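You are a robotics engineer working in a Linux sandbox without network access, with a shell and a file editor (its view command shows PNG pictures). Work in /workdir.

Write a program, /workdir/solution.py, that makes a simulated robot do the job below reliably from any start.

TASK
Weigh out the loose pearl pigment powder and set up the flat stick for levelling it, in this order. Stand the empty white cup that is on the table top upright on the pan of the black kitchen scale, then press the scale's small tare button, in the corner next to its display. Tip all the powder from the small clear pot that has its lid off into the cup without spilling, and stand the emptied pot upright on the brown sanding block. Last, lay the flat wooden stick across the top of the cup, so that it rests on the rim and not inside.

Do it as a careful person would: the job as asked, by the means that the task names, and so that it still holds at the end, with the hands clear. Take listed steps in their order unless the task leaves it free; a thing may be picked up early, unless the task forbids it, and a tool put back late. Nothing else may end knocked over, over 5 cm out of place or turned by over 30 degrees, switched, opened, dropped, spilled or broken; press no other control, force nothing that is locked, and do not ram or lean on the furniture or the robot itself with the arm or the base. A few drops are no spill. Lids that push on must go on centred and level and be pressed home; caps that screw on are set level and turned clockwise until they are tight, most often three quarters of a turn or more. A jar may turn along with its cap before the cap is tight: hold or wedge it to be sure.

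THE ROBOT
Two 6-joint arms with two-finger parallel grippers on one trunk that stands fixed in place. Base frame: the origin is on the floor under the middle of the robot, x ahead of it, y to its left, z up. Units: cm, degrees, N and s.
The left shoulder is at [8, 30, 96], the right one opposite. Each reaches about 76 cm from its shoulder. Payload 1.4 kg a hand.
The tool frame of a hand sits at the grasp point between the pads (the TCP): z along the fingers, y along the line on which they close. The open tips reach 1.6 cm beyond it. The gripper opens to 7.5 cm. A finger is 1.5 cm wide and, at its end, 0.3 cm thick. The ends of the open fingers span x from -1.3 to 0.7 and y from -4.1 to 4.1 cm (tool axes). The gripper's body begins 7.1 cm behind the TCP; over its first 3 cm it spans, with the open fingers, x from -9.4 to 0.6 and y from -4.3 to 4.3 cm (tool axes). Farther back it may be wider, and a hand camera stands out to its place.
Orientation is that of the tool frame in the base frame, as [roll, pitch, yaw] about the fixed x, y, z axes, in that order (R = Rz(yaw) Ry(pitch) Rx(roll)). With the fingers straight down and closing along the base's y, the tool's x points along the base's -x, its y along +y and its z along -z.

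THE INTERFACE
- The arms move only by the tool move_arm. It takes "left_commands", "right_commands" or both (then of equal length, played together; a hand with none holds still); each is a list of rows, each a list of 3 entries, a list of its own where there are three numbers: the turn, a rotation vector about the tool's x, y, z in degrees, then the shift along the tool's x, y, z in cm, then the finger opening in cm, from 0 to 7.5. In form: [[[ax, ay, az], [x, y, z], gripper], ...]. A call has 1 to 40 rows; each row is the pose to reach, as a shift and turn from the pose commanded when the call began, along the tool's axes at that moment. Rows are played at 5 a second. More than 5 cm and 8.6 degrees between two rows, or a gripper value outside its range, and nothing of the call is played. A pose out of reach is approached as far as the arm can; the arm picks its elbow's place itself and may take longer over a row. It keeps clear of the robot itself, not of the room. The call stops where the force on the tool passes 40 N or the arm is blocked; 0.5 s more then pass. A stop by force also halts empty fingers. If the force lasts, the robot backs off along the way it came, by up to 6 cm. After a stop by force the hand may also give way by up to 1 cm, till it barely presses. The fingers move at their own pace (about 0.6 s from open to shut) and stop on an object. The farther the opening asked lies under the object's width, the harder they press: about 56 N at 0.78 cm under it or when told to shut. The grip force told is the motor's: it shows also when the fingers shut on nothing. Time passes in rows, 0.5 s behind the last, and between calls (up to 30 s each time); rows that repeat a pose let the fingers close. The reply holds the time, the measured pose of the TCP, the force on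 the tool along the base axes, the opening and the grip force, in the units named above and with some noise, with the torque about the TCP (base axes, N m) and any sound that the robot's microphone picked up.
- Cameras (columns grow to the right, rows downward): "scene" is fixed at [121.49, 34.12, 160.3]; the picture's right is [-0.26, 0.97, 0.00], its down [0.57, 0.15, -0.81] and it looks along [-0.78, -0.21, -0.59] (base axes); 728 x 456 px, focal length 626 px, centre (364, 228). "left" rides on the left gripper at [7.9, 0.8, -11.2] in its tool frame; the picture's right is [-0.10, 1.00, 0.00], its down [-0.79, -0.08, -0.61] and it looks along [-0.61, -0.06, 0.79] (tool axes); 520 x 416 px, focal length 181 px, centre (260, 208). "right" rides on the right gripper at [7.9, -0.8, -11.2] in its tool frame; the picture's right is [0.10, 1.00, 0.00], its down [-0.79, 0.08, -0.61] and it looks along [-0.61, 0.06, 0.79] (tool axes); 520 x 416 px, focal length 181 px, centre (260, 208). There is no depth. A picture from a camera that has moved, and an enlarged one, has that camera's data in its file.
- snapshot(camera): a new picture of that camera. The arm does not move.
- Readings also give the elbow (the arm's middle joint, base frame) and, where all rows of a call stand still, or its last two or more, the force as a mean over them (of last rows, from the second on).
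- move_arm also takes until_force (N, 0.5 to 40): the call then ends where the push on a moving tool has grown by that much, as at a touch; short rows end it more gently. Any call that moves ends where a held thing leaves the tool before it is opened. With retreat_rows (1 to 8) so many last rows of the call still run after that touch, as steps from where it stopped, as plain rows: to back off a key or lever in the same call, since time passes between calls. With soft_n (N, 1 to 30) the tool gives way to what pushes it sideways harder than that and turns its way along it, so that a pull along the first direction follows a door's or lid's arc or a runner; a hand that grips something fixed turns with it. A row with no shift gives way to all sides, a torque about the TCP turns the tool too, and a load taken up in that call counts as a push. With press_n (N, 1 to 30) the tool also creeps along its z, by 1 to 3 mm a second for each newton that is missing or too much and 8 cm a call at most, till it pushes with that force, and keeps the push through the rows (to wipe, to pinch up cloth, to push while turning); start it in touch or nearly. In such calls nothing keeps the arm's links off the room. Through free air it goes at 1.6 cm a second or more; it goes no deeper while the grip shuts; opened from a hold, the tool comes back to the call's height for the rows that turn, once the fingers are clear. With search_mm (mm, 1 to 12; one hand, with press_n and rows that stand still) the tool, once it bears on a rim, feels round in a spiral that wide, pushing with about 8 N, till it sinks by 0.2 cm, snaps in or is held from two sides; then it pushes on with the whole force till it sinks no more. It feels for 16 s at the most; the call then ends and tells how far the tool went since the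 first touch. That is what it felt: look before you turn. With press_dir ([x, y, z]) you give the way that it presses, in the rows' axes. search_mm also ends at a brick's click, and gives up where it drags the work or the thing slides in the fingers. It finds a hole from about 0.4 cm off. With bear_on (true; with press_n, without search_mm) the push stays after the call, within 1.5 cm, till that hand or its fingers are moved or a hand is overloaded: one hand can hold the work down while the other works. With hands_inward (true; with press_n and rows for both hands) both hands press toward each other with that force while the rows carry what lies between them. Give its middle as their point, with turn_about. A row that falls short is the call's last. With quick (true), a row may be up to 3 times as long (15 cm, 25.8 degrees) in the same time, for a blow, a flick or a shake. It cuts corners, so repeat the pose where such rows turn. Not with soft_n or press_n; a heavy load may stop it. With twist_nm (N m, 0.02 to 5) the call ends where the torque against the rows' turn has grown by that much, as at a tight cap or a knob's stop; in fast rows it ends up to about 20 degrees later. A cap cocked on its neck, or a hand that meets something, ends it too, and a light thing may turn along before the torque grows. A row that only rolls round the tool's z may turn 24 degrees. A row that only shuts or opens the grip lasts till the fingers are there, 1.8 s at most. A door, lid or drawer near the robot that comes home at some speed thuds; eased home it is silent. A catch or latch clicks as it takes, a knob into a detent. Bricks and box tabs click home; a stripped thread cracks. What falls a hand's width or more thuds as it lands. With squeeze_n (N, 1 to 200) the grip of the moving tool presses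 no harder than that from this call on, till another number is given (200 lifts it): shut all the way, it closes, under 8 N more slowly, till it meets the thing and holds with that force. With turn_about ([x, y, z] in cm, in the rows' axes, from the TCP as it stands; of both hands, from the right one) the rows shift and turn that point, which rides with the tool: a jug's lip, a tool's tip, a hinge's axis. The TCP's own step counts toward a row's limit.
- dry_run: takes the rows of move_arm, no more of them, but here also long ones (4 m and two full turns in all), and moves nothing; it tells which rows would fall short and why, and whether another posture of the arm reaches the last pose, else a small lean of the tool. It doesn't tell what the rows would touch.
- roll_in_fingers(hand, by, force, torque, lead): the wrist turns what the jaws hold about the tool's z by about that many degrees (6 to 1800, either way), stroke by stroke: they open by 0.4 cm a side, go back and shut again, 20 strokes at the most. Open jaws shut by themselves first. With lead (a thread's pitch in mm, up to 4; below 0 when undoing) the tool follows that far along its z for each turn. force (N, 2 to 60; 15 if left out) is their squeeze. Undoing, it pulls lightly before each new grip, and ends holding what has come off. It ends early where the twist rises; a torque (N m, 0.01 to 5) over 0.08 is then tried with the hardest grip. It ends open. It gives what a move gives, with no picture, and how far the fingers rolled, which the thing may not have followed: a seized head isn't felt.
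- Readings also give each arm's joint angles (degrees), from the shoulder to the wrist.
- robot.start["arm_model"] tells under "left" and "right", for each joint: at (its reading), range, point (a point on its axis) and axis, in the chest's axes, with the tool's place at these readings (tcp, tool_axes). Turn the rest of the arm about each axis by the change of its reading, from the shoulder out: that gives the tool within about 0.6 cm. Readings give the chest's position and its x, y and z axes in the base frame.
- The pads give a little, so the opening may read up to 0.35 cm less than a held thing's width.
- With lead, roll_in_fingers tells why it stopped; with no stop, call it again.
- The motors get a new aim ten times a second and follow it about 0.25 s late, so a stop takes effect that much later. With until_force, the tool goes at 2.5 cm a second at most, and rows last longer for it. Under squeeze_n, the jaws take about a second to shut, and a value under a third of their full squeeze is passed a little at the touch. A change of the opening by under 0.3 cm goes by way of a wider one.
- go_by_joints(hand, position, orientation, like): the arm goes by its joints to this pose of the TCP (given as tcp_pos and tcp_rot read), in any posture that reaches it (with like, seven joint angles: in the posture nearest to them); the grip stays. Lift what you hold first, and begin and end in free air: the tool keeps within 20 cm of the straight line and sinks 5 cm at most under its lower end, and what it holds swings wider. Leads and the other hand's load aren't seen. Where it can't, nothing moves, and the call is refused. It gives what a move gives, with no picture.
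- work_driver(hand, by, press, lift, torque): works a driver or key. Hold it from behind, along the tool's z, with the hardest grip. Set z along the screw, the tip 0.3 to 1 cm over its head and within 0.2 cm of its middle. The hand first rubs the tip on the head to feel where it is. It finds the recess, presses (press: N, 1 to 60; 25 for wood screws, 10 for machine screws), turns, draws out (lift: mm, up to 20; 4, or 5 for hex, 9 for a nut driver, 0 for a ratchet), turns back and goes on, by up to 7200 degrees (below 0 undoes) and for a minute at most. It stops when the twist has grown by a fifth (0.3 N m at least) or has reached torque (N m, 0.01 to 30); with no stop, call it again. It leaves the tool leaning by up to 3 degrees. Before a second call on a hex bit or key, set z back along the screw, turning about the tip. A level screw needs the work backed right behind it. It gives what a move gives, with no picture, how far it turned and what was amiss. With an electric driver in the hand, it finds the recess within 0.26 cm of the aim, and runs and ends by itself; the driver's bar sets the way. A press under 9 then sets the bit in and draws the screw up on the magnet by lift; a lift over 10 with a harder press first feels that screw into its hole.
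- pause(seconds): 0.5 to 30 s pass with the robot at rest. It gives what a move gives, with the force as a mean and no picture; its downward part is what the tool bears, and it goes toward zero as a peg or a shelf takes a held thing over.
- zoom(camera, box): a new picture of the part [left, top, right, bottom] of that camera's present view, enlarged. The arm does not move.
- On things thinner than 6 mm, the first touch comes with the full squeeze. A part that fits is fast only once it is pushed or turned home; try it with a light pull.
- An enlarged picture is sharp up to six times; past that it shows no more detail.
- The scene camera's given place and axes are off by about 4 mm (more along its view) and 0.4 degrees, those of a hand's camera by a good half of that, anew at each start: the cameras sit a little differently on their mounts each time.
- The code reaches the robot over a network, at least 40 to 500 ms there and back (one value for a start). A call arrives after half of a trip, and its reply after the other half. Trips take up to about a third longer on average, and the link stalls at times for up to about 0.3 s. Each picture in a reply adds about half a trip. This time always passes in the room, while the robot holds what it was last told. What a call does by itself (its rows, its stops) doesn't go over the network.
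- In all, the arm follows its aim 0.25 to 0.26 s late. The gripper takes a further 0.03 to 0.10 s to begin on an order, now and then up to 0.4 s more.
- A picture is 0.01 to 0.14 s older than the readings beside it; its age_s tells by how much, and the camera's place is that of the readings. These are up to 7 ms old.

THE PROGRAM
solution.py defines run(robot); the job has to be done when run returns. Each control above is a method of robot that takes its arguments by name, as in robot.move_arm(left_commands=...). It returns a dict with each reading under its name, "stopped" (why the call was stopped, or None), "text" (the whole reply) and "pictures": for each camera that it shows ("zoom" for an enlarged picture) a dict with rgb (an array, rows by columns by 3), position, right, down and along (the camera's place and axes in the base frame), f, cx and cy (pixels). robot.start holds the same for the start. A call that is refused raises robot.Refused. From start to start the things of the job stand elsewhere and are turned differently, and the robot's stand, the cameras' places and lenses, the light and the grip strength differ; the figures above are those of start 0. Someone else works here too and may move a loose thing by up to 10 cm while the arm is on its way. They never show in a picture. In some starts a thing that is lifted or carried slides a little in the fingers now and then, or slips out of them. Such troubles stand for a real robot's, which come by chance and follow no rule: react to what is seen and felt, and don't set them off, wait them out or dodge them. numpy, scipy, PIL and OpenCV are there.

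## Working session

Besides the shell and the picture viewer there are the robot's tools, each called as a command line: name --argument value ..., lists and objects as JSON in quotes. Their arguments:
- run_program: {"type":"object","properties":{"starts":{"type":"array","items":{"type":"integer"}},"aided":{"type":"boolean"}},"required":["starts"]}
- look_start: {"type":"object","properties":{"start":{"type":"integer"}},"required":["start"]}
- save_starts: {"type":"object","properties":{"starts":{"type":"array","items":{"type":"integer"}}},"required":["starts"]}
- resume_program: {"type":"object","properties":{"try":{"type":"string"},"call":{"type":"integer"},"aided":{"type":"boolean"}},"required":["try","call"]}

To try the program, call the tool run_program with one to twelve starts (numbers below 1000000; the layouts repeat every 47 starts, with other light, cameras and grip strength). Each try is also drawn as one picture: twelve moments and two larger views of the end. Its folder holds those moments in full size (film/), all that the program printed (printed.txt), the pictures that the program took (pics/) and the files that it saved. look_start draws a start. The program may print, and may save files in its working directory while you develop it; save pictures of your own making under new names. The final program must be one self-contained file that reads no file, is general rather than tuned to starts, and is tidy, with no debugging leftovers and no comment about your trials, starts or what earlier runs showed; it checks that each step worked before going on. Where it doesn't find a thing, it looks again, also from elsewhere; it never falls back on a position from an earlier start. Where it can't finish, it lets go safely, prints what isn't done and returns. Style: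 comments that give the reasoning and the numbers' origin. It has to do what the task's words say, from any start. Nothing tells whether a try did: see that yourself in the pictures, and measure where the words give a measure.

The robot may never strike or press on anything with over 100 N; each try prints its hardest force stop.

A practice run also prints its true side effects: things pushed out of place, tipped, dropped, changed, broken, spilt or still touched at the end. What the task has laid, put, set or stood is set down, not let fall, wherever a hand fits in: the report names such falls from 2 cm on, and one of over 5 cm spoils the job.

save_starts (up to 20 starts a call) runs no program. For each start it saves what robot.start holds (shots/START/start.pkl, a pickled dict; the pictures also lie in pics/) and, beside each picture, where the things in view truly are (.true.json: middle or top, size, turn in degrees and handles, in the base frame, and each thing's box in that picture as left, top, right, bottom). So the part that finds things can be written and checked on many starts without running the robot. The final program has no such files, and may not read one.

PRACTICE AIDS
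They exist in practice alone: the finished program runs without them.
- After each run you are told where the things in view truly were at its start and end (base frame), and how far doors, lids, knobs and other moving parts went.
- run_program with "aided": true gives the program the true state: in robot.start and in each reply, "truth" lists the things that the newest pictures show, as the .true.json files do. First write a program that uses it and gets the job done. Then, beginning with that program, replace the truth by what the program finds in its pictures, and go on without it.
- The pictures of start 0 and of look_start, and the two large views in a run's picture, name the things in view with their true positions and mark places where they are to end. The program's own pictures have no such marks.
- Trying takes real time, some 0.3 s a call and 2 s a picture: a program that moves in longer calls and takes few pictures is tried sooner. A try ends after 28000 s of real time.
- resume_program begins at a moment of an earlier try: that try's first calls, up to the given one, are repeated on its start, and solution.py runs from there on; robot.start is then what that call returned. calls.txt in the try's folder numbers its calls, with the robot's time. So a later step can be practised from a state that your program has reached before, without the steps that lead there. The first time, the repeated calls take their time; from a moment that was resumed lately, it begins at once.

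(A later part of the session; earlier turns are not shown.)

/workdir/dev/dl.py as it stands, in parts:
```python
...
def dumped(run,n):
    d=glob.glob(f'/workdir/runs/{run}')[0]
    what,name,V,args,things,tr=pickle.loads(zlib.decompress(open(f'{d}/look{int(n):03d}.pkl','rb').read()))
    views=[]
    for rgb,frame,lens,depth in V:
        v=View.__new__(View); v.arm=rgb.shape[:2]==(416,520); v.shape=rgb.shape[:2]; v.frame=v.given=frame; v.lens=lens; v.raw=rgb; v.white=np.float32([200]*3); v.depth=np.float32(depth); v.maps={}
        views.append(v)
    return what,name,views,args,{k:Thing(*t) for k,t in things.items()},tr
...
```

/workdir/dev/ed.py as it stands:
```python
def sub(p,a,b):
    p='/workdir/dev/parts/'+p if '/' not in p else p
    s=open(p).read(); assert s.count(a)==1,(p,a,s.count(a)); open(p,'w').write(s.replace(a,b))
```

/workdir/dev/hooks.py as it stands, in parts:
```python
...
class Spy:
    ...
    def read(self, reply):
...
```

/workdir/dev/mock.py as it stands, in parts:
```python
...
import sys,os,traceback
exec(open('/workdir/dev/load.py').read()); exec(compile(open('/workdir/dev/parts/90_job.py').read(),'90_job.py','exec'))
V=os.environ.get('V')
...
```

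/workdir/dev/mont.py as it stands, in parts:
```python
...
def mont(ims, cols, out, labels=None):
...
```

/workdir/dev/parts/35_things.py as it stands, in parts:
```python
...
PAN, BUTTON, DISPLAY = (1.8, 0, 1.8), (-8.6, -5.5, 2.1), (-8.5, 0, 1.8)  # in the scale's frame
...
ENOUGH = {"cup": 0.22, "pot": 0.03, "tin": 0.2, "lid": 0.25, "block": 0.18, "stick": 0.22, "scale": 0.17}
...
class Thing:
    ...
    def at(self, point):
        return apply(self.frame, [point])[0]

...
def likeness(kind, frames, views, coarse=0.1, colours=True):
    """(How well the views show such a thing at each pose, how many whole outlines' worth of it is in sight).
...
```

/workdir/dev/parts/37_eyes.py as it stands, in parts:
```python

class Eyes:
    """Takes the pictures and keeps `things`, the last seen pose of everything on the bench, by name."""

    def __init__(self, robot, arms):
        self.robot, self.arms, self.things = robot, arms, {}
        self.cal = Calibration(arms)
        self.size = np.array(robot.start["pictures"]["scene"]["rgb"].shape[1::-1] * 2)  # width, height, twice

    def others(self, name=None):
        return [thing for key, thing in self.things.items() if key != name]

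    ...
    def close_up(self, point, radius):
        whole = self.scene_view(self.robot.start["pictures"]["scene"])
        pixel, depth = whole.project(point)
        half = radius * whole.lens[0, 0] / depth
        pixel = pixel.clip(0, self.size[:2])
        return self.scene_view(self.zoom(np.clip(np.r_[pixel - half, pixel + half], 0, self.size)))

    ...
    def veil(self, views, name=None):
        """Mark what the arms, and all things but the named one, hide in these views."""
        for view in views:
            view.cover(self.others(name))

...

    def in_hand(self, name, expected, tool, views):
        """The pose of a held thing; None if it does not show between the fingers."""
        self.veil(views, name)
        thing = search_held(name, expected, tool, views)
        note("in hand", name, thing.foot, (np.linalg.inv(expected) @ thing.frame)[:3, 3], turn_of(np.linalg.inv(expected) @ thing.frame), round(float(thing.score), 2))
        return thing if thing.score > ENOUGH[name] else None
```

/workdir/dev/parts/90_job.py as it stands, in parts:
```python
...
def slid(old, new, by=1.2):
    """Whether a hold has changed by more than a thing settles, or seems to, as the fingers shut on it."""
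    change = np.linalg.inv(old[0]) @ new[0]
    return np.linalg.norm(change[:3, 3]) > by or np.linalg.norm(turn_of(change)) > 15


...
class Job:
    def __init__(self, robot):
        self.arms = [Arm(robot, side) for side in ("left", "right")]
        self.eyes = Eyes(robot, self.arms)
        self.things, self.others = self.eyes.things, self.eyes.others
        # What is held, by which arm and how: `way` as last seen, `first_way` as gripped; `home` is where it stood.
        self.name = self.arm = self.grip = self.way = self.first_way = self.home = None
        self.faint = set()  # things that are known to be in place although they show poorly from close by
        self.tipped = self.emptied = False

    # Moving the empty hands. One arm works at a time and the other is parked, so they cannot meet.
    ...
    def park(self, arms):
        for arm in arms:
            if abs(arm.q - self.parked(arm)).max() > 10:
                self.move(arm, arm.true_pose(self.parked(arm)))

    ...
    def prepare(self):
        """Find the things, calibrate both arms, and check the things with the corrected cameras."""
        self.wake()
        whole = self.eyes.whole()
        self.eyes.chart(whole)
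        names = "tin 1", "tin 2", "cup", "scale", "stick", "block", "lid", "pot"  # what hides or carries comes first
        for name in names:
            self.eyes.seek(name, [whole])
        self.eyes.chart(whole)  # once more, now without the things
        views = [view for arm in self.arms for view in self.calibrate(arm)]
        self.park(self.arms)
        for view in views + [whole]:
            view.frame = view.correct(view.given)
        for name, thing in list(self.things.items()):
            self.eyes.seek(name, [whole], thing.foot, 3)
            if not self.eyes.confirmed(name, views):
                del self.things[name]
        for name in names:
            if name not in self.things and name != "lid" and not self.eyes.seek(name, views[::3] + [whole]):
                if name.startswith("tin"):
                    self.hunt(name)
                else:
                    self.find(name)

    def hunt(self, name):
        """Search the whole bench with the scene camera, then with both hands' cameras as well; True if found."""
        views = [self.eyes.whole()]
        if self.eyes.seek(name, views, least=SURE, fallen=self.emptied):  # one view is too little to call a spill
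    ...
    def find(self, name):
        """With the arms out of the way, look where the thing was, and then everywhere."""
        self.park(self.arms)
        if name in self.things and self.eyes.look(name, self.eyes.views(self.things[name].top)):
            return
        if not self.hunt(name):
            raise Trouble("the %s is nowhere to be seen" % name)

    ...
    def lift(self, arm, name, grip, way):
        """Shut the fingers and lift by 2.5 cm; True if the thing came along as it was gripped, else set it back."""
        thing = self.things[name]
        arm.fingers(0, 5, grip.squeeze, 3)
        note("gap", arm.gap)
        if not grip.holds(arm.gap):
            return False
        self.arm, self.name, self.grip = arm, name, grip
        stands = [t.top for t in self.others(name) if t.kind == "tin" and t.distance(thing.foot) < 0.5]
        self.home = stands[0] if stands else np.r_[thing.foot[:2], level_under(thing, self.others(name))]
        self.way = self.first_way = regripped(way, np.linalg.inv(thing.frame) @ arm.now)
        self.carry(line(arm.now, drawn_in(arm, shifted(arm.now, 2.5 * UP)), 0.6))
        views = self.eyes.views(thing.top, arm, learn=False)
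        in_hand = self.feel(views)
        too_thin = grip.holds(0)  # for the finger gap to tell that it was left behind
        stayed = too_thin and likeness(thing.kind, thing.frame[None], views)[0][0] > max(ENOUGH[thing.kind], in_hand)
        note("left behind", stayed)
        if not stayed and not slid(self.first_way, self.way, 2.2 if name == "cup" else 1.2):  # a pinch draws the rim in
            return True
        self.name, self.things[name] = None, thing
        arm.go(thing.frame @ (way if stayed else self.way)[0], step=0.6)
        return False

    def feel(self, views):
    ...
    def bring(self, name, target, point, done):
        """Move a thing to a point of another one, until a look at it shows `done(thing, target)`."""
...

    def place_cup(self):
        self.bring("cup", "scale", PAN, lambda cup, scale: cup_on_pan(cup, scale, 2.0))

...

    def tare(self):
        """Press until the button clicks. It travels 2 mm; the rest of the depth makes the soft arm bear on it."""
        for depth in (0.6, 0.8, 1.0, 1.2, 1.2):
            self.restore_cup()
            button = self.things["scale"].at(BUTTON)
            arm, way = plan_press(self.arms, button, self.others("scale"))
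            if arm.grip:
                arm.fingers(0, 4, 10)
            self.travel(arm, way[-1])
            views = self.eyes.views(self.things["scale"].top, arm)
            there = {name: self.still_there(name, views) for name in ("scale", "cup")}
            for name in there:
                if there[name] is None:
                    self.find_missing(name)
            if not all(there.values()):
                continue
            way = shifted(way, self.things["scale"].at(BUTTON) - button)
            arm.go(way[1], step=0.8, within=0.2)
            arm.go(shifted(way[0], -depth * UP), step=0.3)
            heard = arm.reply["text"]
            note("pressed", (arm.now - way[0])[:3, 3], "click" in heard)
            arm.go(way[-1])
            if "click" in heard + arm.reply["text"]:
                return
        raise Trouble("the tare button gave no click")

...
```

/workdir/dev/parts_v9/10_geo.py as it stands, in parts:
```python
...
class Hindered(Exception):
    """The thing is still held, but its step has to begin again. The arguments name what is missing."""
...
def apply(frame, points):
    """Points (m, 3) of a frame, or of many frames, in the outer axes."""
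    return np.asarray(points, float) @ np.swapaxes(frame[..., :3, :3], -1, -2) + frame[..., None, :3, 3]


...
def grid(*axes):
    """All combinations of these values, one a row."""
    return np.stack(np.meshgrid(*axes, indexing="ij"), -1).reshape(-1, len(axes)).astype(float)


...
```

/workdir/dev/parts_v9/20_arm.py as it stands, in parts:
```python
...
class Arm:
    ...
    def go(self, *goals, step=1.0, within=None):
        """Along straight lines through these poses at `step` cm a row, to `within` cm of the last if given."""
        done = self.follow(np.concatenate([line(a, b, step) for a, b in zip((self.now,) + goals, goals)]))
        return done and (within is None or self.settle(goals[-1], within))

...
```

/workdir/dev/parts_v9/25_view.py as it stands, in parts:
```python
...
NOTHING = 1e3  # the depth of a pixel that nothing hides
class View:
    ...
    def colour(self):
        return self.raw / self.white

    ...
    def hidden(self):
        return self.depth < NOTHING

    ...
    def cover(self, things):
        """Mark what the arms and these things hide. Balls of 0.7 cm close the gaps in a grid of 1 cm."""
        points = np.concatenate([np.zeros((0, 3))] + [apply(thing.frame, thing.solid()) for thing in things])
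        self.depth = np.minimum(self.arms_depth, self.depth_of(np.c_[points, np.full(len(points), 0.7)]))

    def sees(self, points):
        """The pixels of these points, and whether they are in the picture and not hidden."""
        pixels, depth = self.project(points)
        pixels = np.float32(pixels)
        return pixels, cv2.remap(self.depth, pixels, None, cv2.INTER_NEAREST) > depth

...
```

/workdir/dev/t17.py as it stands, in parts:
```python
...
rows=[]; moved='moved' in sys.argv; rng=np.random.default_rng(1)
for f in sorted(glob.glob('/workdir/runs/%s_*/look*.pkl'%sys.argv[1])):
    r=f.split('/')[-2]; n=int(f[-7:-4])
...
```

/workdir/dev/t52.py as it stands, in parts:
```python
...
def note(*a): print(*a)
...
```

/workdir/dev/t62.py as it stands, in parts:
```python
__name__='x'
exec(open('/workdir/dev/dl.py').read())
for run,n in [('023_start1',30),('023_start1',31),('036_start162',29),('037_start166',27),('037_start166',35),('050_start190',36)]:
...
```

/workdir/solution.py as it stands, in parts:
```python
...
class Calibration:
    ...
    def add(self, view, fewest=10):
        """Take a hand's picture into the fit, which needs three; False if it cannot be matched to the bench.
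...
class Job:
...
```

View /workdir/dev/m0.png

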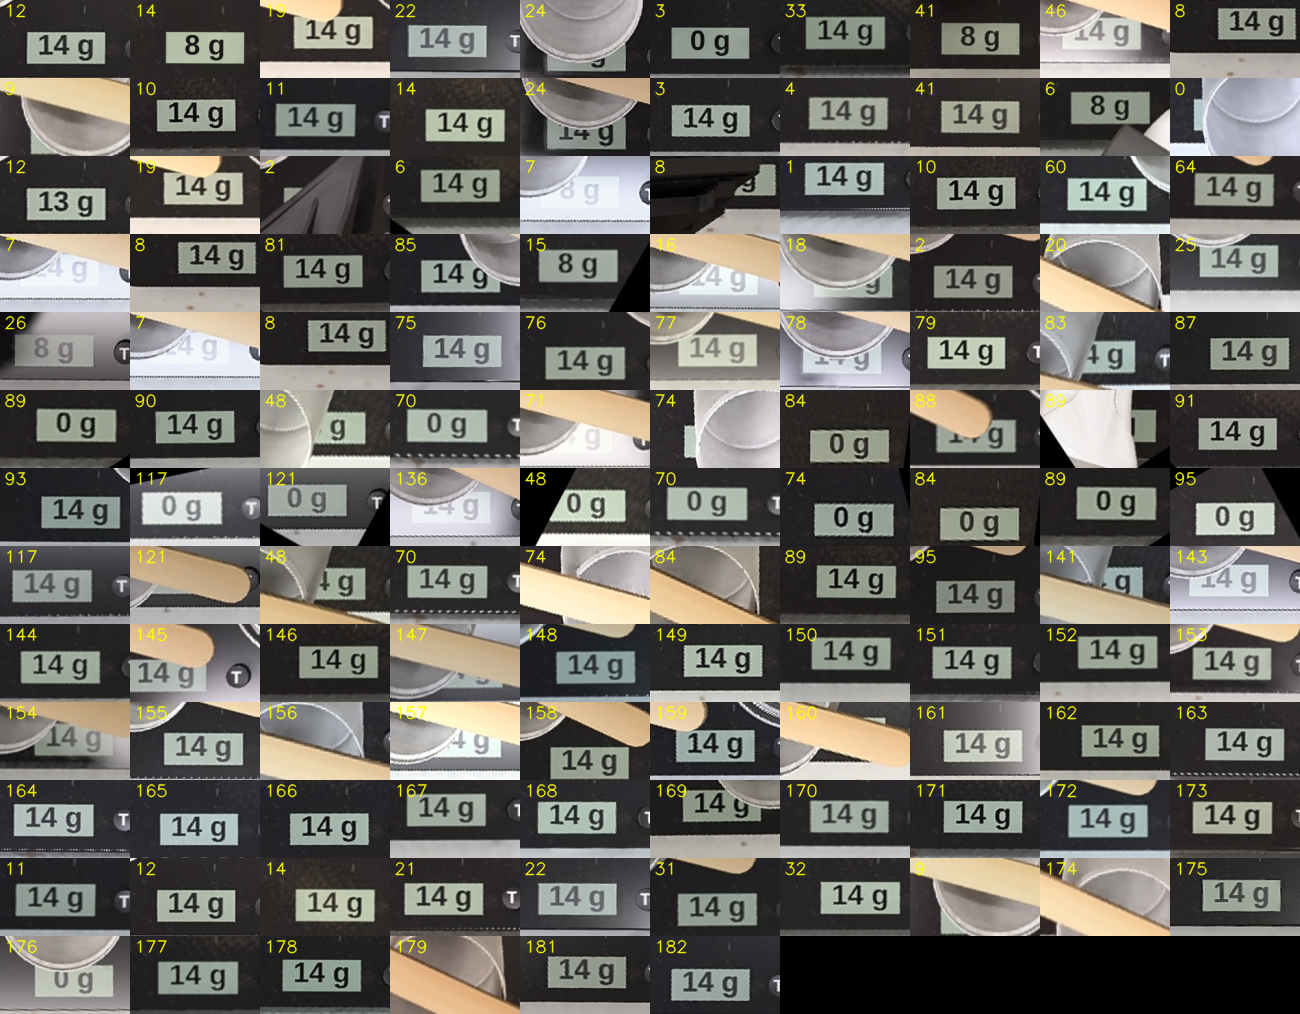

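```bash
cd /workdir && cat dev/parts/10_geo.py && cat > /tmp/e2.py <<'EOF'
import sys; sys.path.insert(0,'/workdir/dev')
from ed import sub
sub('90_job.py','''        """Shut the fingers and lift by 2.5 cm; True if the thing came along as it was gripped, else set it back."""''',
'''        """Shut the fingers and lift by 2.5 cm; True if the thing came along. One that slides is not carried on."""''')
sub('90_job.py','''        stayed = too_thin and likeness(thing.kind, thing.frame[None], views)[0][0] > max(ENOUGH[thing.kind], in_hand)
        note("left behind", stayed)
        if not stayed and not slid(self.first_way, self.way, 2.2 if name == "cup" else 1.2):  # a pinch draws the rim in
            return True
        self.name, self.things[name] = None, thing
        arm.go(thing.frame @ (way if stayed else self.way)[0], step=0.6)
        return False
''','''        if too_thin and likeness(thing.kind, thing.frame[None], views)[0][0] > max(ENOUGH[thing.kind], in_hand):
            note("left behind")
            self.name, self.things[name] = None, thing
            arm.go(thing.frame @ way[0], step=0.6)
            return False
        if slid(self.first_way, self.way, 2.2 if name == "cup" else 1.2):  # a pinch draws the cup's rim in
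            raise Hindered()
        return True
''')
sub('37_eyes.py','''    def in_hand(self, name, expected, tool, views):''','''    def display(self):
        """The scale's display as the scene camera sees it, at 20 pixels a cm; None if its figures are hidden."""
        scale = self.things["scale"]
        view = self.close_up(scale.at(DISPLAY), 6)
        self.veil([view], "scale")
        points = DISPLAY + grid(np.linspace(1.5, -1.5, 61), np.linspace(3, -3, 121), [0])
        pixels, seen = view.sees(apply(scale.frame, points).reshape(61, 121, 3))
        return cv2.remap(view.colour.mean(2), pixels, None, cv2.INTER_LINEAR) if seen[FIGURES].all() else None

    def reads_like(self, earlier):
        """False if the display is seen to differ from an earlier sight of it. Other figures correlate by under 0.95."""
        now = None if earlier is None else self.display()
        if now is not None: note("display", cv2.matchTemplate(now, earlier[FIGURES], cv2.TM_CCOEFF_NORMED).max())
        return now is None or cv2.matchTemplate(now, earlier[FIGURES], cv2.TM_CCOEFF_NORMED).max() > 0.95

    def in_hand(self, name, expected, tool, views):''')
sub('37_eyes.py','''

class Eyes:''','''

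FIGURES = np.s_[15:-15, 25:-25]  # of a sight of the display, the middle 1.5 by 3.5 cm, which hold "0 g"


class Eyes:''')
sub('90_job.py','''    def place_cup(self):
        self.bring(''','''    def place_cup(self):
        self.bring(''')
sub('90_job.py','''    def tare(self):
        """Press until the button clicks.''','''    def tare(self):
        """Press again if the display is not as it was with the pan empty: a jolt can be tared along with the cup."""
        for _ in range(3):
            self.press()
            self.park(self.arms)
            if self.eyes.reads_like(self.zero):
                return
        print("The tare button has clicked, but the display could not be seen to read zero.")

    def press(self):
        """Press until the button clicks.''')
sub('90_job.py','''                else:
                    self.find(name)

    def hunt''','''                else:
                    self.find(name)
        self.zero = self.eyes.display()

    def hunt''')
sub('90_job.py','''        self.tipped = self.emptied = False
''','''        self.zero = None  # the look of the display with nothing on the pan
        self.tipped = self.emptied = False
''')
EOF
python3 /tmp/e2.py; cat dev/final.sh
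```

```text
"""Weigh out the pigment: cup on the scale, tare, pour, pot on the block, stick across the cup.

Arm          models each arm, so that poses can be tried out before anything moves.
Calibration  corrects the arms' readings and the cameras' places from the paint spots on the bench.
Eyes         finds things by laying their outlines and colours over the pictures.
plan_...     choose the arm, the grip and the way that are in reach and clear of everything.
Job          does the steps, looks before and after each, and repeats one that has not held.

Units are cm, degrees and N. A pose is a 4 x 4 matrix, in the base frame unless said otherwise.
"""

import cv2
import numpy as np
from scipy.optimize import least_squares
from scipy.spatial.distance import cdist
from scipy.spatial.transform import Rotation

BENCH = 90.0  # height of the bench top
FAR = 87.0  # the strip of bench beyond this x is cluttered with tools, so it counts as a wall
UP = np.array([0.0, 0.0, 1.0])


class Trouble(Exception):
    """A step cannot be finished."""


class Lost(Exception):
    """The thing is no longer in the fingers."""


class Hindered(Exception):
    """The thing is still held, but its step has to begin again. The arguments name what is missing."""


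# ---------------------------------------------------------------------------------------------------- geometry
# Most of these take whole arrays of angles or poses, so that thousands of candidates are rated at once.


def turn(vector):
    """Rotation matrices of rotation vectors."""
    vector = np.asarray(vector, float)
    flat = Rotation.from_rotvec(vector.reshape(-1, 3), degrees=True).as_matrix()
    return flat.reshape(vector.shape + (3,))


def about(axis, angle):
    """Rotation matrices about the coordinate axis 0, 1 or 2."""
    return turn(np.multiply.outer(angle, np.eye(3)[axis]))


def turn_of(matrix):
    """Rotation vectors of rotation matrices or poses."""
    return Rotation.from_matrix(matrix[..., :3, :3]).as_rotvec(degrees=True)


def pose(rotation=np.eye(3), place=(0, 0, 0)):
    place = np.asarray(place, float)
    out = np.zeros(np.broadcast_shapes(rotation.shape[:-2], place.shape[:-1]) + (4, 4))
    out[..., :3, :3], out[..., :3, 3], out[..., 3, 3] = rotation, place, 1
    return out


def shifted(frame, by):
    return pose(place=by) @ frame


def nudge(x):
    """The pose made of a small turn x[:3] and a shift x[3:6]."""
    return pose(turn(x[:3]), x[3:6])


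def apply(frame, points):
    """Points (m, 3) of a frame, or of many frames, in the outer axes."""
    return np.asarray(points, float) @ np.swapaxes(frame[..., :3, :3], -1, -2) + frame[..., None, :3, 3]


def heading(angle):
    """The level unit vector at this angle from x."""
    angle = np.radians(angle)
    return np.stack([np.cos(angle), np.sin(angle), 0 * angle], -1)


def bearing(vector):
    return np.degrees(np.arctan2(vector[..., 1], vector[..., 0]))


def wrap(angle):
    return (angle + 180) % 360 - 180


def grid(*axes):
    """All combinations of these values, one a row."""
    return np.stack(np.meshgrid(*axes, indexing="ij"), -1).reshape(-1, len(axes)).astype(float)


def pointing(yaw, pitch, roll=0.0):
    """Tool axes with the fingers `pitch` degrees from straight down, towards `yaw`."""
    return about(2, yaw) @ about(1, 180 - pitch) @ about(2, roll)


def blend(a, b, n):
    """n poses along the straight line from a (left out) to b."""
    t = np.arange(1, n + 1)[:, None] / n
    return pose(a[:3, :3] @ turn(t * turn_of(np.linalg.inv(a) @ b)), a[:3, 3] + t * (b - a)[:3, 3])


def line(a, b, step=1.0):
    """The straight way from a to b in steps of `step` cm, or three times as many degrees."""
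    size = max(np.linalg.norm((b - a)[:3, 3]), np.linalg.norm(turn_of(np.linalg.inv(a) @ b)) / 3)
    return blend(a, b, int(size / step) + 1)
cd /workdir; cat dev/parts/*.py | grep -v '^ *note(' > solution.py; python3 -c "import ast;ast.parse(open('solution.py').read())"; wc -l solution.py; awk 'length>120{print FILENAME": "FNR": "length}' solution.py; python3 -m pyflakes solution.py 2>/dev/null
```

```bash
cd /workdir && cat > dev/t63.py <<'EOF'
# offline: correlation of the display in later scene zooms with the first sight of it
__name__='x'
exec(open('/workdir/dev/dl.py').read())
import os,re
def patch(view,scale):
    points = DISPLAY + grid(np.linspace(1.5, -1.5, 61), np.linspace(3, -3, 121), [0])
    pixels, seen = view.sees(apply(scale.frame, points).reshape(61, 121, 3))
    return cv2.remap(view.colour.mean(2), pixels, None, cv2.INTER_LINEAR) if seen[FIGURES].all() else None
ims=[];lab=[]
for d in sorted(glob.glob('/workdir/runs/05[78]_start*'))+sorted(glob.glob('/workdir/runs/037_start*')):
    run=os.path.basename(d); ref=None; last=None;row=[]
    for f in sorted(glob.glob(d+'/look*.pkl'))[2:]:
        what,name,views,args,things,tr=dumped(run,int(f[-7:-4]))
        if what!='seek' or name not in('scale','cup','stick'): continue
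        v=views[-1]
        if v.arm: continue
        if name!='scale':
            v.arms_depth=np.where(v.depth<NOTHING,np.float32(NOTHING),np.float32(NOTHING)); v.cover([t for k,t in things.items() if k!='scale'])
        p=patch(v,things['scale'])
        if p is None: continue
        if ref is None: ref=p
        row.append((p,cv2.matchTemplate(p,ref[FIGURES],cv2.TM_CCOEFF_NORMED).max()))
    row=(row+[(np.zeros((61,121)),0)]*9)[:9]
    for p,c in row: ims.append(np.dstack([np.uint8((p*200).clip(0,255))]*3)); lab.append('%.2f'%c)
mont(ims,9,'/workdir/dev/m0.png',lab)
EOF
python3 dev/t63.py
```

```text
(no output)
```

View /workdir/dev/m0.png

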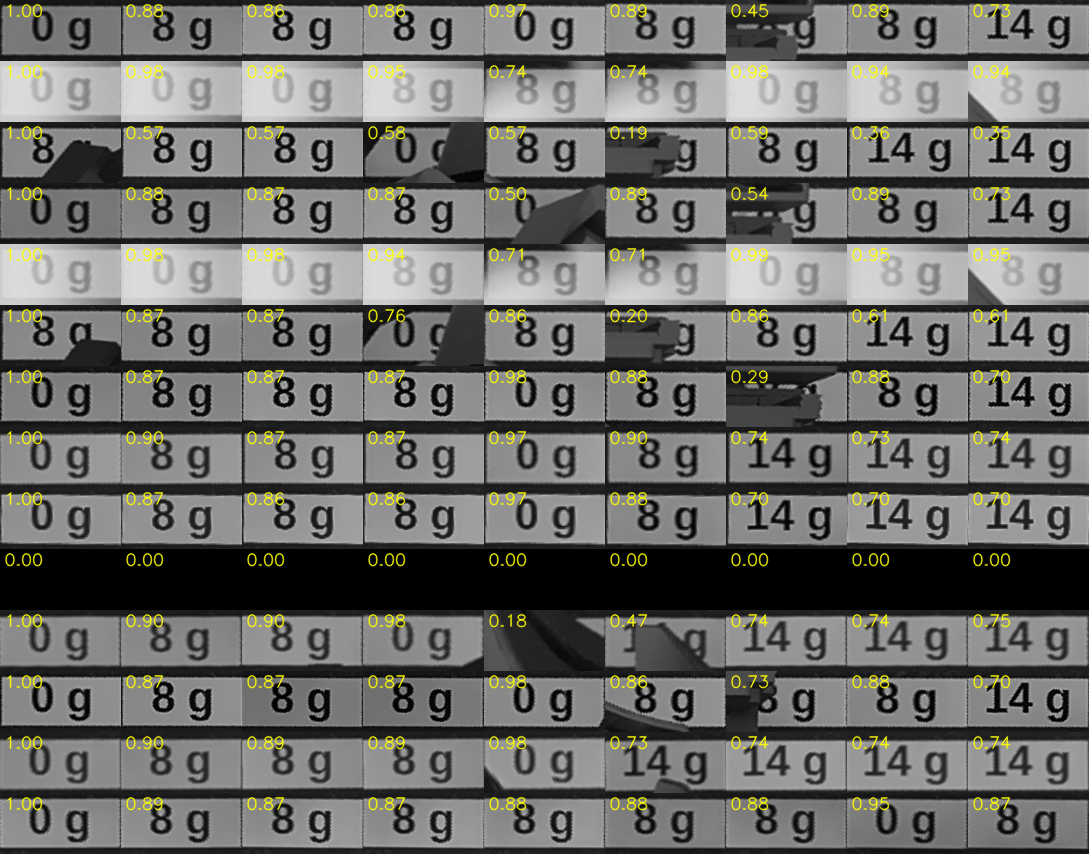

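```bash
cd /workdir && cat > /tmp/e3.py <<'EOF'
import sys; sys.path.insert(0,'/workdir/dev')
from ed import sub
sub('37_eyes.py','''        return cv2.remap(view.colour.mean(2), pixels, None, cv2.INTER_LINEAR) if seen[FIGURES].all() else None
''','''        light = cv2.remap(view.colour.mean(2), pixels, None, cv2.INTER_LINEAR)
        ink = 1 - light / cv2.morphologyEx(light + 0.01, cv2.MORPH_CLOSE, np.ones((11, 11)))  # whatever the glare
        return ink if seen[FIGURES].all() else None
''')
sub('37_eyes.py','''        """False if the display is seen to differ from an earlier sight of it. Other figures correlate by under 0.95."""''',
'''        """False if the display is seen to differ from an earlier sight of it. Even 0 and 8 correlate by only 0.9."""''')
sub('37_eyes.py','cv2.TM_CCOEFF_NORMED).max() > 0.95','cv2.TM_CCOEFF_NORMED).max() > 0.92')
sub('37_eyes.py','''"""The scale's display as the scene camera sees it, at 20 pixels a cm; None if its figures are hidden."""''',
'''"""The dark strokes on the scale's display, at 20 pixels a cm; None if the scene camera cannot see them."""''')
EOF
python3 /tmp/e3.py; python3 - <<'EOF'
s=open('/workdir/dev/t63.py').read()
s=s.replace("    return cv2.remap(view.colour.mean(2), pixels, None, cv2.INTER_LINEAR) if seen[FIGURES].all() else None","""    light = cv2.remap(view.colour.mean(2), pixels, None, cv2.INTER_LINEAR)
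    ink = 1 - light / cv2.morphologyEx(light + 0.01, cv2.MORPH_CLOSE, np.ones((11, 11)))
    return ink if seen[FIGURES].all() else None""").replace("(p*200)","(p*200/max(p.max(),.01))")
open('/workdir/dev/t63.py','w').write(s)
EOF
python3 dev/t63.py
```

```text
(no output)
```

View /workdir/dev/m0.png

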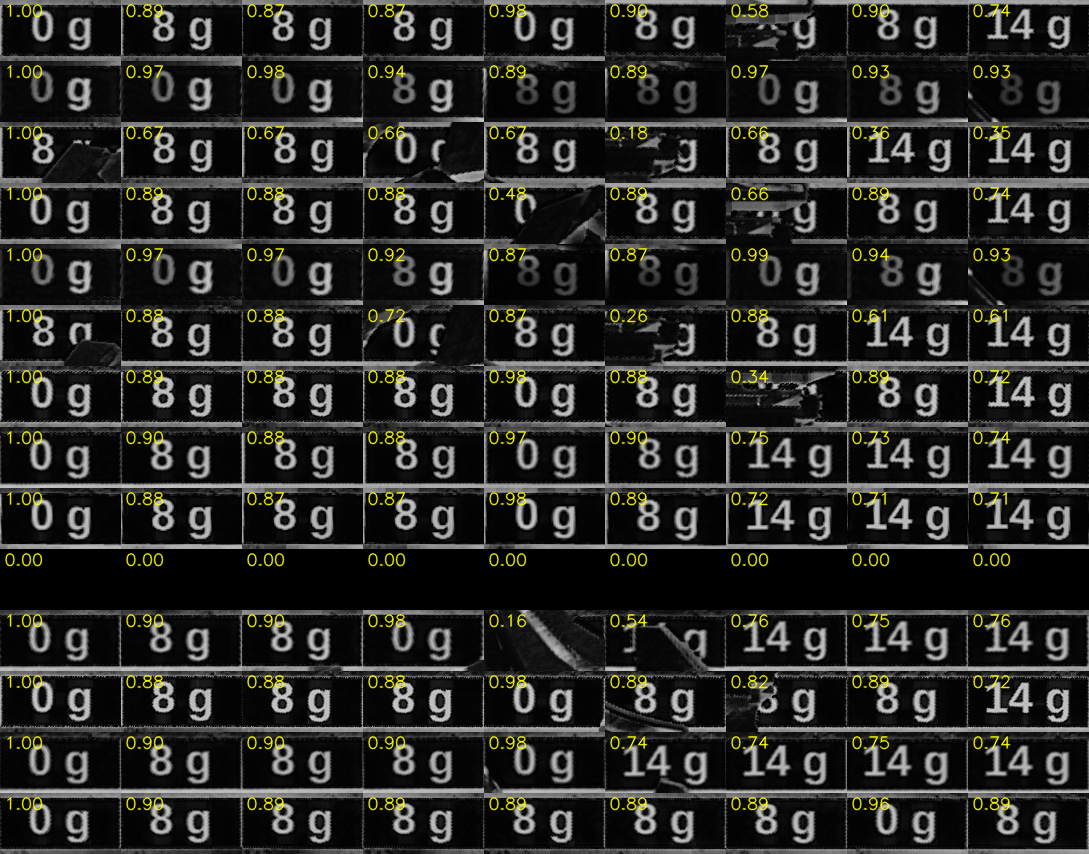

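```bash
cd /workdir && cat > /tmp/e4.py <<'EOF'
import sys; sys.path.insert(0,'/workdir/dev')
from ed import sub
sub('37_eyes.py','''        if now is not None: note("display", cv2.matchTemplate(now, earlier[FIGURES], cv2.TM_CCOEFF_NORMED).max())
''','''        note("display", earlier is not None, now is not None and cv2.matchTemplate(now, earlier[FIGURES], cv2.TM_CCOEFF_NORMED).max())
''')
EOF
python3 /tmp/e4.py; sh dev/build.sh; cat >> solution.py <<'EOF'


def force2():
    lift, reads = Job.lift, Eyes.reads_like
    done = set()
    def lift2(self, arm, name, grip, way):
        r = lift(self, arm, name, grip, way)
        key = name, self.emptied
        if r and key not in done:
            done.add(key); note("FORCED PUT BACK", key)
            raise Hindered()
        return r
    def reads2(self, earlier):
        r = reads(self, earlier)
        if "tare" not in done:
            done.add("tare"); note("FORCED SECOND PRESS")
            return False
        return r
    Job.lift, Eyes.reads_like = lift2, reads2
force2()
EOF
python3 -c "import ast;ast.parse(open('/workdir/solution.py').read())"
```

```text
(no output)
```

run_program --starts '[89,70,1012,48]' --aided true

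```text
start 89: the program ran to its end; ended at 426 s after 192 calls; force stops 0; side effects: pearl pot tipped; pearl pot was dropped, not set down; something was spilt; picture: runs/059_start89/film.png
truly, at the start (base frame, cm): mixing cup middle [74.6, 9.6, 94.7], turned -27.0 degrees; kitchen scale pan top [57.8, 2.8, 91.8], turned -90.0 degrees; kitchen scale tare button middle [47.4, -2.7, 91.9], slid to -0.0 (shut 0.0, open 0.2); pearl pigment pot middle [59.0, -15.9, 104.0], turned -86.0 degrees; sanding block middle [49.1, -30.4, 91.5], turned 131.0 degrees; stir stick middle [53.0, 27.8, 101.9], turned -105.0 degrees; lid middle [47.0, -14.2, 90.5], turned -90.0 degrees; gloss paint tin middle [53.0, 27.8, 95.9], turned -90.0 degrees; mixing drawer middle [61.5, -36.8, 76.5], slid to 0.0 (shut 0.0, open 38.0); gloss paint tin middle [60.0, -14.2, 95.9], turned -90.0 degrees; glove drawer middle [61.4, 14.5, 76.5], slid to 0.0 (shut 0.0, open 38.0); kitchen scale middle [56.0, 2.8, 90.9], turned -90.0 degrees
truly, at the end (base frame, cm): mixing cup middle [57.2, 4.2, 96.5], turned -8.0 degrees; kitchen scale tare button middle [47.4, -2.7, 91.9], slid to -0.0 (shut 0.0, open 0.2); sanding block middle [49.1, -30.4, 91.5], turned 131.0 degrees; stir stick middle [53.0, 27.8, 101.9], turned -105.0 degrees
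truly, parts that move: kitchen scale tare button slides from 0 (shut) to 2 (open) mm: -0 at the start, -0 to 2 on the way, -0 at the end; mixing drawer slides from 0 (shut) to 380 (open) mm: 0 at the start, 0 to 0 on the way, 0 at the end; glove drawer slides from 0 (shut) to 380 (open) mm: 0 at the start, 0 to 0 on the way, 0 at the end; heat gun fan turns from 0 (shut) to 360 (open) degrees: 0 at the start, 0 to 0 on the way, 0 at the end
Stopped: the pot slipped out of the fingers and was not found in a pose to be picked up from. Not done: tipping the powder into the cup, standing the pot on the block, laying the stick across the cup, the last check.

start 70: the program ran to its end; ended at 272 s after 111 calls; force stops 0; side effects: mixing cup tipped; picture: runs/059_start70/film.png
truly, at the start (base frame, cm): mixing cup middle [77.0, 16.9, 94.7], turned -96.0 degrees; kitchen scale pan top [57.8, 4.7, 91.8], turned -90.0 degrees; kitchen scale tare button middle [47.4, -0.8, 91.9], slid to -0.0 (shut 0.0, open 0.2); pearl pigment pot middle [61.5, -12.0, 104.0], turned -97.0 degrees; sanding block middle [62.1, -26.9, 91.5], turned 110.0 degrees; stir stick middle [53.0, 29.7, 101.9], turned -105.0 degrees; gloss paint tin middle [53.0, 29.7, 95.9], turned -90.0 degrees; lid middle [47.0, -12.3, 90.5], turned -90.0 degrees; gloss paint tin middle [60.0, -12.3, 95.9], turned -90.0 degrees; kitchen scale middle [56.0, 4.7, 90.9], turned -90.0 degrees; mixing drawer middle [61.5, -46.8, 76.5], slid to 0.0 (shut 0.0, open 38.0); glove drawer middle [61.4, 4.5, 76.5], slid to 0.0 (shut 0.0, open 38.0)
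truly, at the end (base frame, cm): mixing cup middle [71.4, 14.3, 93.5], turned -126.0 degrees; kitchen scale pan top [57.8, 4.7, 91.8], turned -90.0 degrees; kitchen scale tare button middle [47.4, -0.8, 91.9], slid to -0.0 (shut 0.0, open 0.2); pearl pigment pot middle [61.5, -12.0, 104.0], turned -97.0 degrees; sanding block middle [62.1, -26.9, 91.5], turned 110.0 degrees; stir stick middle [53.0, 29.7, 101.9], turned -105.0 degrees
truly, parts that move: kitchen scale tare button slides from 0 (shut) to 2 (open) mm: -0 at the start, -0 to -0 on the way, -0 at the end; mixing drawer slides from 0 (shut) to 380 (open) mm: 0 at the start, 0 to 0 on the way, 0 at the end; glove drawer slides from 0 (shut) to 380 (open) mm: 0 at the start, 0 to 0 on the way, 0 at the end
Stopped: the cup is nowhere to be seen. Not done: standing the cup on the scale, pressing tare, tipping the powder into the cup, standing the pot on the block, laying the stick across the cup, the last check.

start 1012: the program ran to its end; ended at 659 s after 320 calls; force stops 0; side effects: none; picture: runs/059_start1012/film.png
truly, at the start (base frame, cm): mixing cup middle [64.9, 23.6, 94.7], turned 156.0 degrees; kitchen scale pan top [52.8, -0.9, 91.8], turned -90.0 degrees; kitchen scale tare button middle [42.4, -6.4, 91.9], slid to -0.0 (shut 0.0, open 0.2); pearl pigment pot middle [55.3, -19.3, 104.0], turned -55.0 degrees; sanding block middle [56.9, -36.1, 91.5], turned -6.0 degrees; stir stick middle [48.0, 24.1, 101.9], turned -105.0 degrees; lid middle [42.0, -17.9, 90.5], turned -90.0 degrees; gloss paint tin middle [48.0, 24.1, 95.9], turned -90.0 degrees; gloss paint tin middle [55.0, -17.9, 95.9], turned -90.0 degrees; kitchen scale middle [51.0, -0.9,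 90.9], turned -90.0 degrees; mixing drawer middle [56.5, -51.8, 76.5], slid to 0.0 (shut 0.0, open 38.0); glove drawer middle [56.4, -0.5, 76.5], slid to 0.0 (shut 0.0, open 38.0); clamp drawer middle [56.5, 60.2, 76.5], slid to 0.0 (shut 0.0, open 38.0)
truly, at the end (base frame, cm): mixing cup middle [52.7, -0.9, 96.5], turned 110.0 degrees; kitchen scale pan top [52.8, -0.9, 91.8], turned -90.0 degrees; kitchen scale tare button middle [42.4, -6.4, 91.9], slid to -0.0 (shut 0.0, open 0.2); pearl pigment pot middle [57.2, -35.9, 95.2], turned -16.0 degrees; sanding block middle [56.9, -36.1, 91.5], turned -6.0 degrees; stir stick middle [52.4, -0.7, 101.4], turned -105.0 degrees
truly, parts that move: kitchen scale tare button slides from 0 (shut) to 2 (open) mm: -0 at the start, -0 to 2 on the way, -0 at the end; mixing drawer slides from 0 (shut) to 380 (open) mm: 0 at the start, 0 to 0 on the way, 0 at the end; glove drawer slides from 0 (shut) to 380 (open) mm: 0 at the start, 0 to 0 on the way, 0 at the end; clamp drawer slides from 0 (shut) to 380 (open) mm: 0 at the start, 0 to 0 on the way, 0 at the end
Done: the powder is in the tared cup, the pot is on the block and the stick lies across the rim.

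start 48: the program ran to its end; ended at 652 s after 255 calls; force stops 0; side effects: none; picture: runs/059_start48/film.png
truly, at the start (base frame, cm): mixing cup middle [72.7, 1.8, 94.7], turned -8.0 degrees; kitchen scale pan top [52.8, -12.2, 91.8], turned -90.0 degrees; kitchen scale tare button middle [42.4, -17.7, 91.9], slid to -0.0 (shut 0.0, open 0.2); pearl pigment pot middle [56.2, -28.6, 104.0], turned 143.0 degrees; sanding block middle [51.2, -42.4, 91.5], turned -138.0 degrees; stir stick middle [48.0, 12.8, 101.9], turned -105.0 degrees; lid middle [42.0, -29.2, 90.5], turned -90.0 degrees; gloss paint tin middle [55.0, -29.2, 95.9], turned -90.0 degrees; gloss paint tin middle [48.0, 12.8, 95.9], turned -90.0 degrees; kitchen scale middle [51.0, -12.2, 90.9], turned -90.0 degrees; glove drawer middle [56.4, -10.5, 76.5], slid to 0.0 (shut 0.0, open 38.0); clamp drawer middle [56.5, 50.2, 76.5], slid to 0.0 (shut 0.0, open 38.0); mixing drawer middle [56.5, -61.8, 76.5], slid to 0.0 (shut 0.0, open 38.0)
truly, at the end (base frame, cm): mixing cup middle [52.8, -12.4, 96.5], turned 7.0 degrees; kitchen scale pan top [52.8, -12.2, 91.8], turned -90.0 degrees; kitchen scale tare button middle [42.4, -17.7, 91.9], slid to -0.0 (shut 0.0, open 0.2); pearl pigment pot middle [51.1, -42.2, 95.2], turned 173.0 degrees; sanding block middle [51.2, -42.4, 91.5], turned -138.0 degrees; stir stick middle [53.0, -13.1, 101.4], turned -105.0 degrees; lid middle [42.0, -29.2, 90.5], turned -90.0 degrees
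truly, parts that move: kitchen scale tare button slides from 0 (shut) to 2 (open) mm: -0 at the start, -0 to 2 on the way, -0 at the end; glove drawer slides from 0 (shut) to 380 (open) mm: 0 at the start, 0 to 0 on the way, 0 at the end; clamp drawer slides from 0 (shut) to 380 (open) mm: 0 at the start, 0 to 0 on the way, 0 at the end; mixing drawer slides from 0 (shut) to 380 (open) mm: 0 at the start, 0 to 0 on the way, 0 at the end
Done: the powder is in the tared cup, the pot is on the block and the stick lies across the rim.
```

```bash
cd /workdir; sed -n '/^plan /,$p' runs/059_start70/log.txt | grep -v "^route\|^cal " | cut -c1-170 | head -70
```

```text
plan 23.066529542608343 left of 18
far cup [77.87 16.02 90.  ] 0.4 near 0.4
look cup [77.87 16.02 90.  ] 0.4 outline 0.4 rise 0.0
     #17 call 53 t=153 True err [ 0.87 -0.88  0.05]
  settle [0.06 0.03 0.43] [ 0.14 -0.17  0.14] [ 13.91  64.21  33.91   9.91  87.49 -11.19] [0.1, 1.2, 2.6]
    TRUTH cup [76.8 16.8 94.8] [89.9, 99.7] -96.0 2
  settled [ 0.06 -0.06 -0.12] 
far cup [77.6  15.92 90.  ] 0.37 near 0.37
look cup [77.6  15.92 90.  ] 0.37 outline 0.37 rise 0.0
     #18 call 58 t=158 True err [ 0.8  -0.88 -0.05]
  settled [ 0.33  0.04 -0.12] 
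    TRUTH cup [76.5 16.9 95. ] [89.5, 100.5] -81.0 8
gap 0.89
    TRUTH cup [76.2 17.  95.5] [89.8, 101.3] -90.0 11
in hand cup [78.1  15.6  90.74] [2.25 0.1  0.17] [ -0.4  -15.25  -1.73] 0.4
     #19 call 62 t=165 err [ 0.97 -0.98 -0.12] expected err [-0.02 -0.78 -0.07]
HINDERED ()
release True 0
    TRUTH cup [77.4 15.8 97.6] [91.6, 103.7] -101.0 15
no match left
in hand cup [79.83 14.45 92.97] [-0.06 -0.02 -0.06] [ 0.05  0.46 -0.01] 0.34
     #20 call 65 t=169 err [ 1.32 -0.65 -0.06] expected err [ 1.34 -0.64  0.  ]
release True 0
    TRUTH cup [77.5 15.9 96.9] [90.8, 102.9] -101.0 15
  settle [0.15 0.01 0.48] [ 0.12 -0.56 -0.15] [ 11.4  66.6  26.4  14.5  75.6 -14.2] [4.6, -1.4, 2.5]
    TRUTH cup [77.3 16.1 95.9] [89.9, 101.8] -101.0 14
  settle [-0.15 -0.1  -0.53] [0.09 0.39 0.  ] [ 11.65  64.63  31.75  12.08  76.05 -14.56] [-7.6, 2.2, -4.0]
    TRUTH cup [77.4 16.1 96.5] [90.5, 102.5] -101.0 14
  settled [0.11 0.22 0.08] 
    TRUTH cup [77.3 16.2 95.4] [89.5, 101.4] -101.0 14
  settle [-0.2  -0.02  0.23] [-0.02  0.04  0.03] [ 11.59  63.34  35.6    9.14  76.03 -14.5 ] [-15.6, 3.2, -2.2]
    TRUTH cup [77.9 16.  95.6] [89.6, 101.6] -101.0 15
  settle [ 0.3  -0.02  0.32] [ 0.04 -0.61  0.23] [ 11.45  65.75  31.27  10.41  75.72 -14.55] [8.1, -1.3, 1.0]
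    TRUTH cup [77.8 16.  95.2] [89.2, 101.2] -101.0 15
  settled [ 0.07 -0.04 -0.16] 
    TRUTH cup [78.6 16.  94.9] [89.8, 100.1] -84.0 6
    TRUTH cup [79.  16.  94.7] [90.0, 99.5] -85.0 0
plan 23.0483804158127 left of 18
far cup [79.89 15.09 90.  ] 0.38 near 0.16
look cup [79.89 15.09 90.  ] 0.38 outline 0.38 rise 0.0
     #21 call 76 t=186 True err [ 0.89 -0.91  0.05]
plan 29.165607224793256 left of 6
far cup [79.99 15.18 90.  ] 0.27 near 0.27
look cup [79.99 15.17 90.  ] 0.27 outline 0.27 rise 0.21999999999999997
     #22 call 79 t=191 True err [ 0.99 -0.83  0.05]
  settle [0.21 0.02 0.77] [-0.16 -1.33  0.51] [ 11.07  69.46  26.6    8.74  74.62 -13.91] [4.4, -0.6, 2.7]
  settle [ 0.4  -0.01  0.54] [-0.64 -1.44  0.58] [ 11.2  70.4  25.4   8.8  75.2 -13.9] [3.8, -0.4, 3.9]
    TRUTH cup [77.6 16.1 95.2] [89.2, 101.2] -85.0 17
  settle [-0.43 -0.01 -0.58] [ 0.38  1.56 -0.62] [ 11.2  68.3  29.3  10.3  74.7 -13.7] [3.1, -0.2, -0.1]
    TRUTH cup [78.2 16.1 95.1] [89.5, 100.7] -85.0 11
  settled [ 0.03 -0.23 -0.51] 
    TRUTH cup [78.  16.1 95.2] [89.4, 100.9] -85.0 14
    TRUTH cup [77.6 16.1 95.2] [89.2, 101.3] -85.0 18
far cup [79.43 15.13 90.  ] 0.22 near 0.22
look cup [79.44 15.13 90.  ] 0.22 outline 0.22 rise -0.22000000000000003
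     #23 call 86 t=199 False err [ 2.39 -0.93 -0.45]
    TRUTH cup [76.7 15.2 95.3] [87.8, 102.7] -86.0 37
far cup [86.01  8.97 90.  ] 0.12 near 0.07
look cup [79.58 14.82 90.  ] 0.07 outline 0.07 rise -0.22000000000000003
     #24 call 89 t=203 False err [ 3.29 -0.03 -0.55]
    TRUTH cup [71.4 14.3 93.5] [87.0, 99.9] -126.0 81
far cup [72.86 14.25 90.  ] 0.08 near 0.01
look cup [79.48 15.16 90.  ] 0.01 outline 0.01 rise 0.0
     #25 call 92 t=219 False err [8.59 0.87 1.25]
seek cup [(array([43.45, 27.96, 90.  ]), 0.1, np.False_)]
     #26 call 97 t=219 err [8.59 0.87 1.25]
seek cup [(array([ 40.95, -54.46,  90.  ]), 0.12, np.False_)]
     #27 call 111 t=272 err [8.59 0.87 1.25]
seek cup [(array([ 40.95, -54.46,  90.  ]), 0.12, np.False_)]
     #28 call 111 t=272 err [8.59 0.87 1.25]
```

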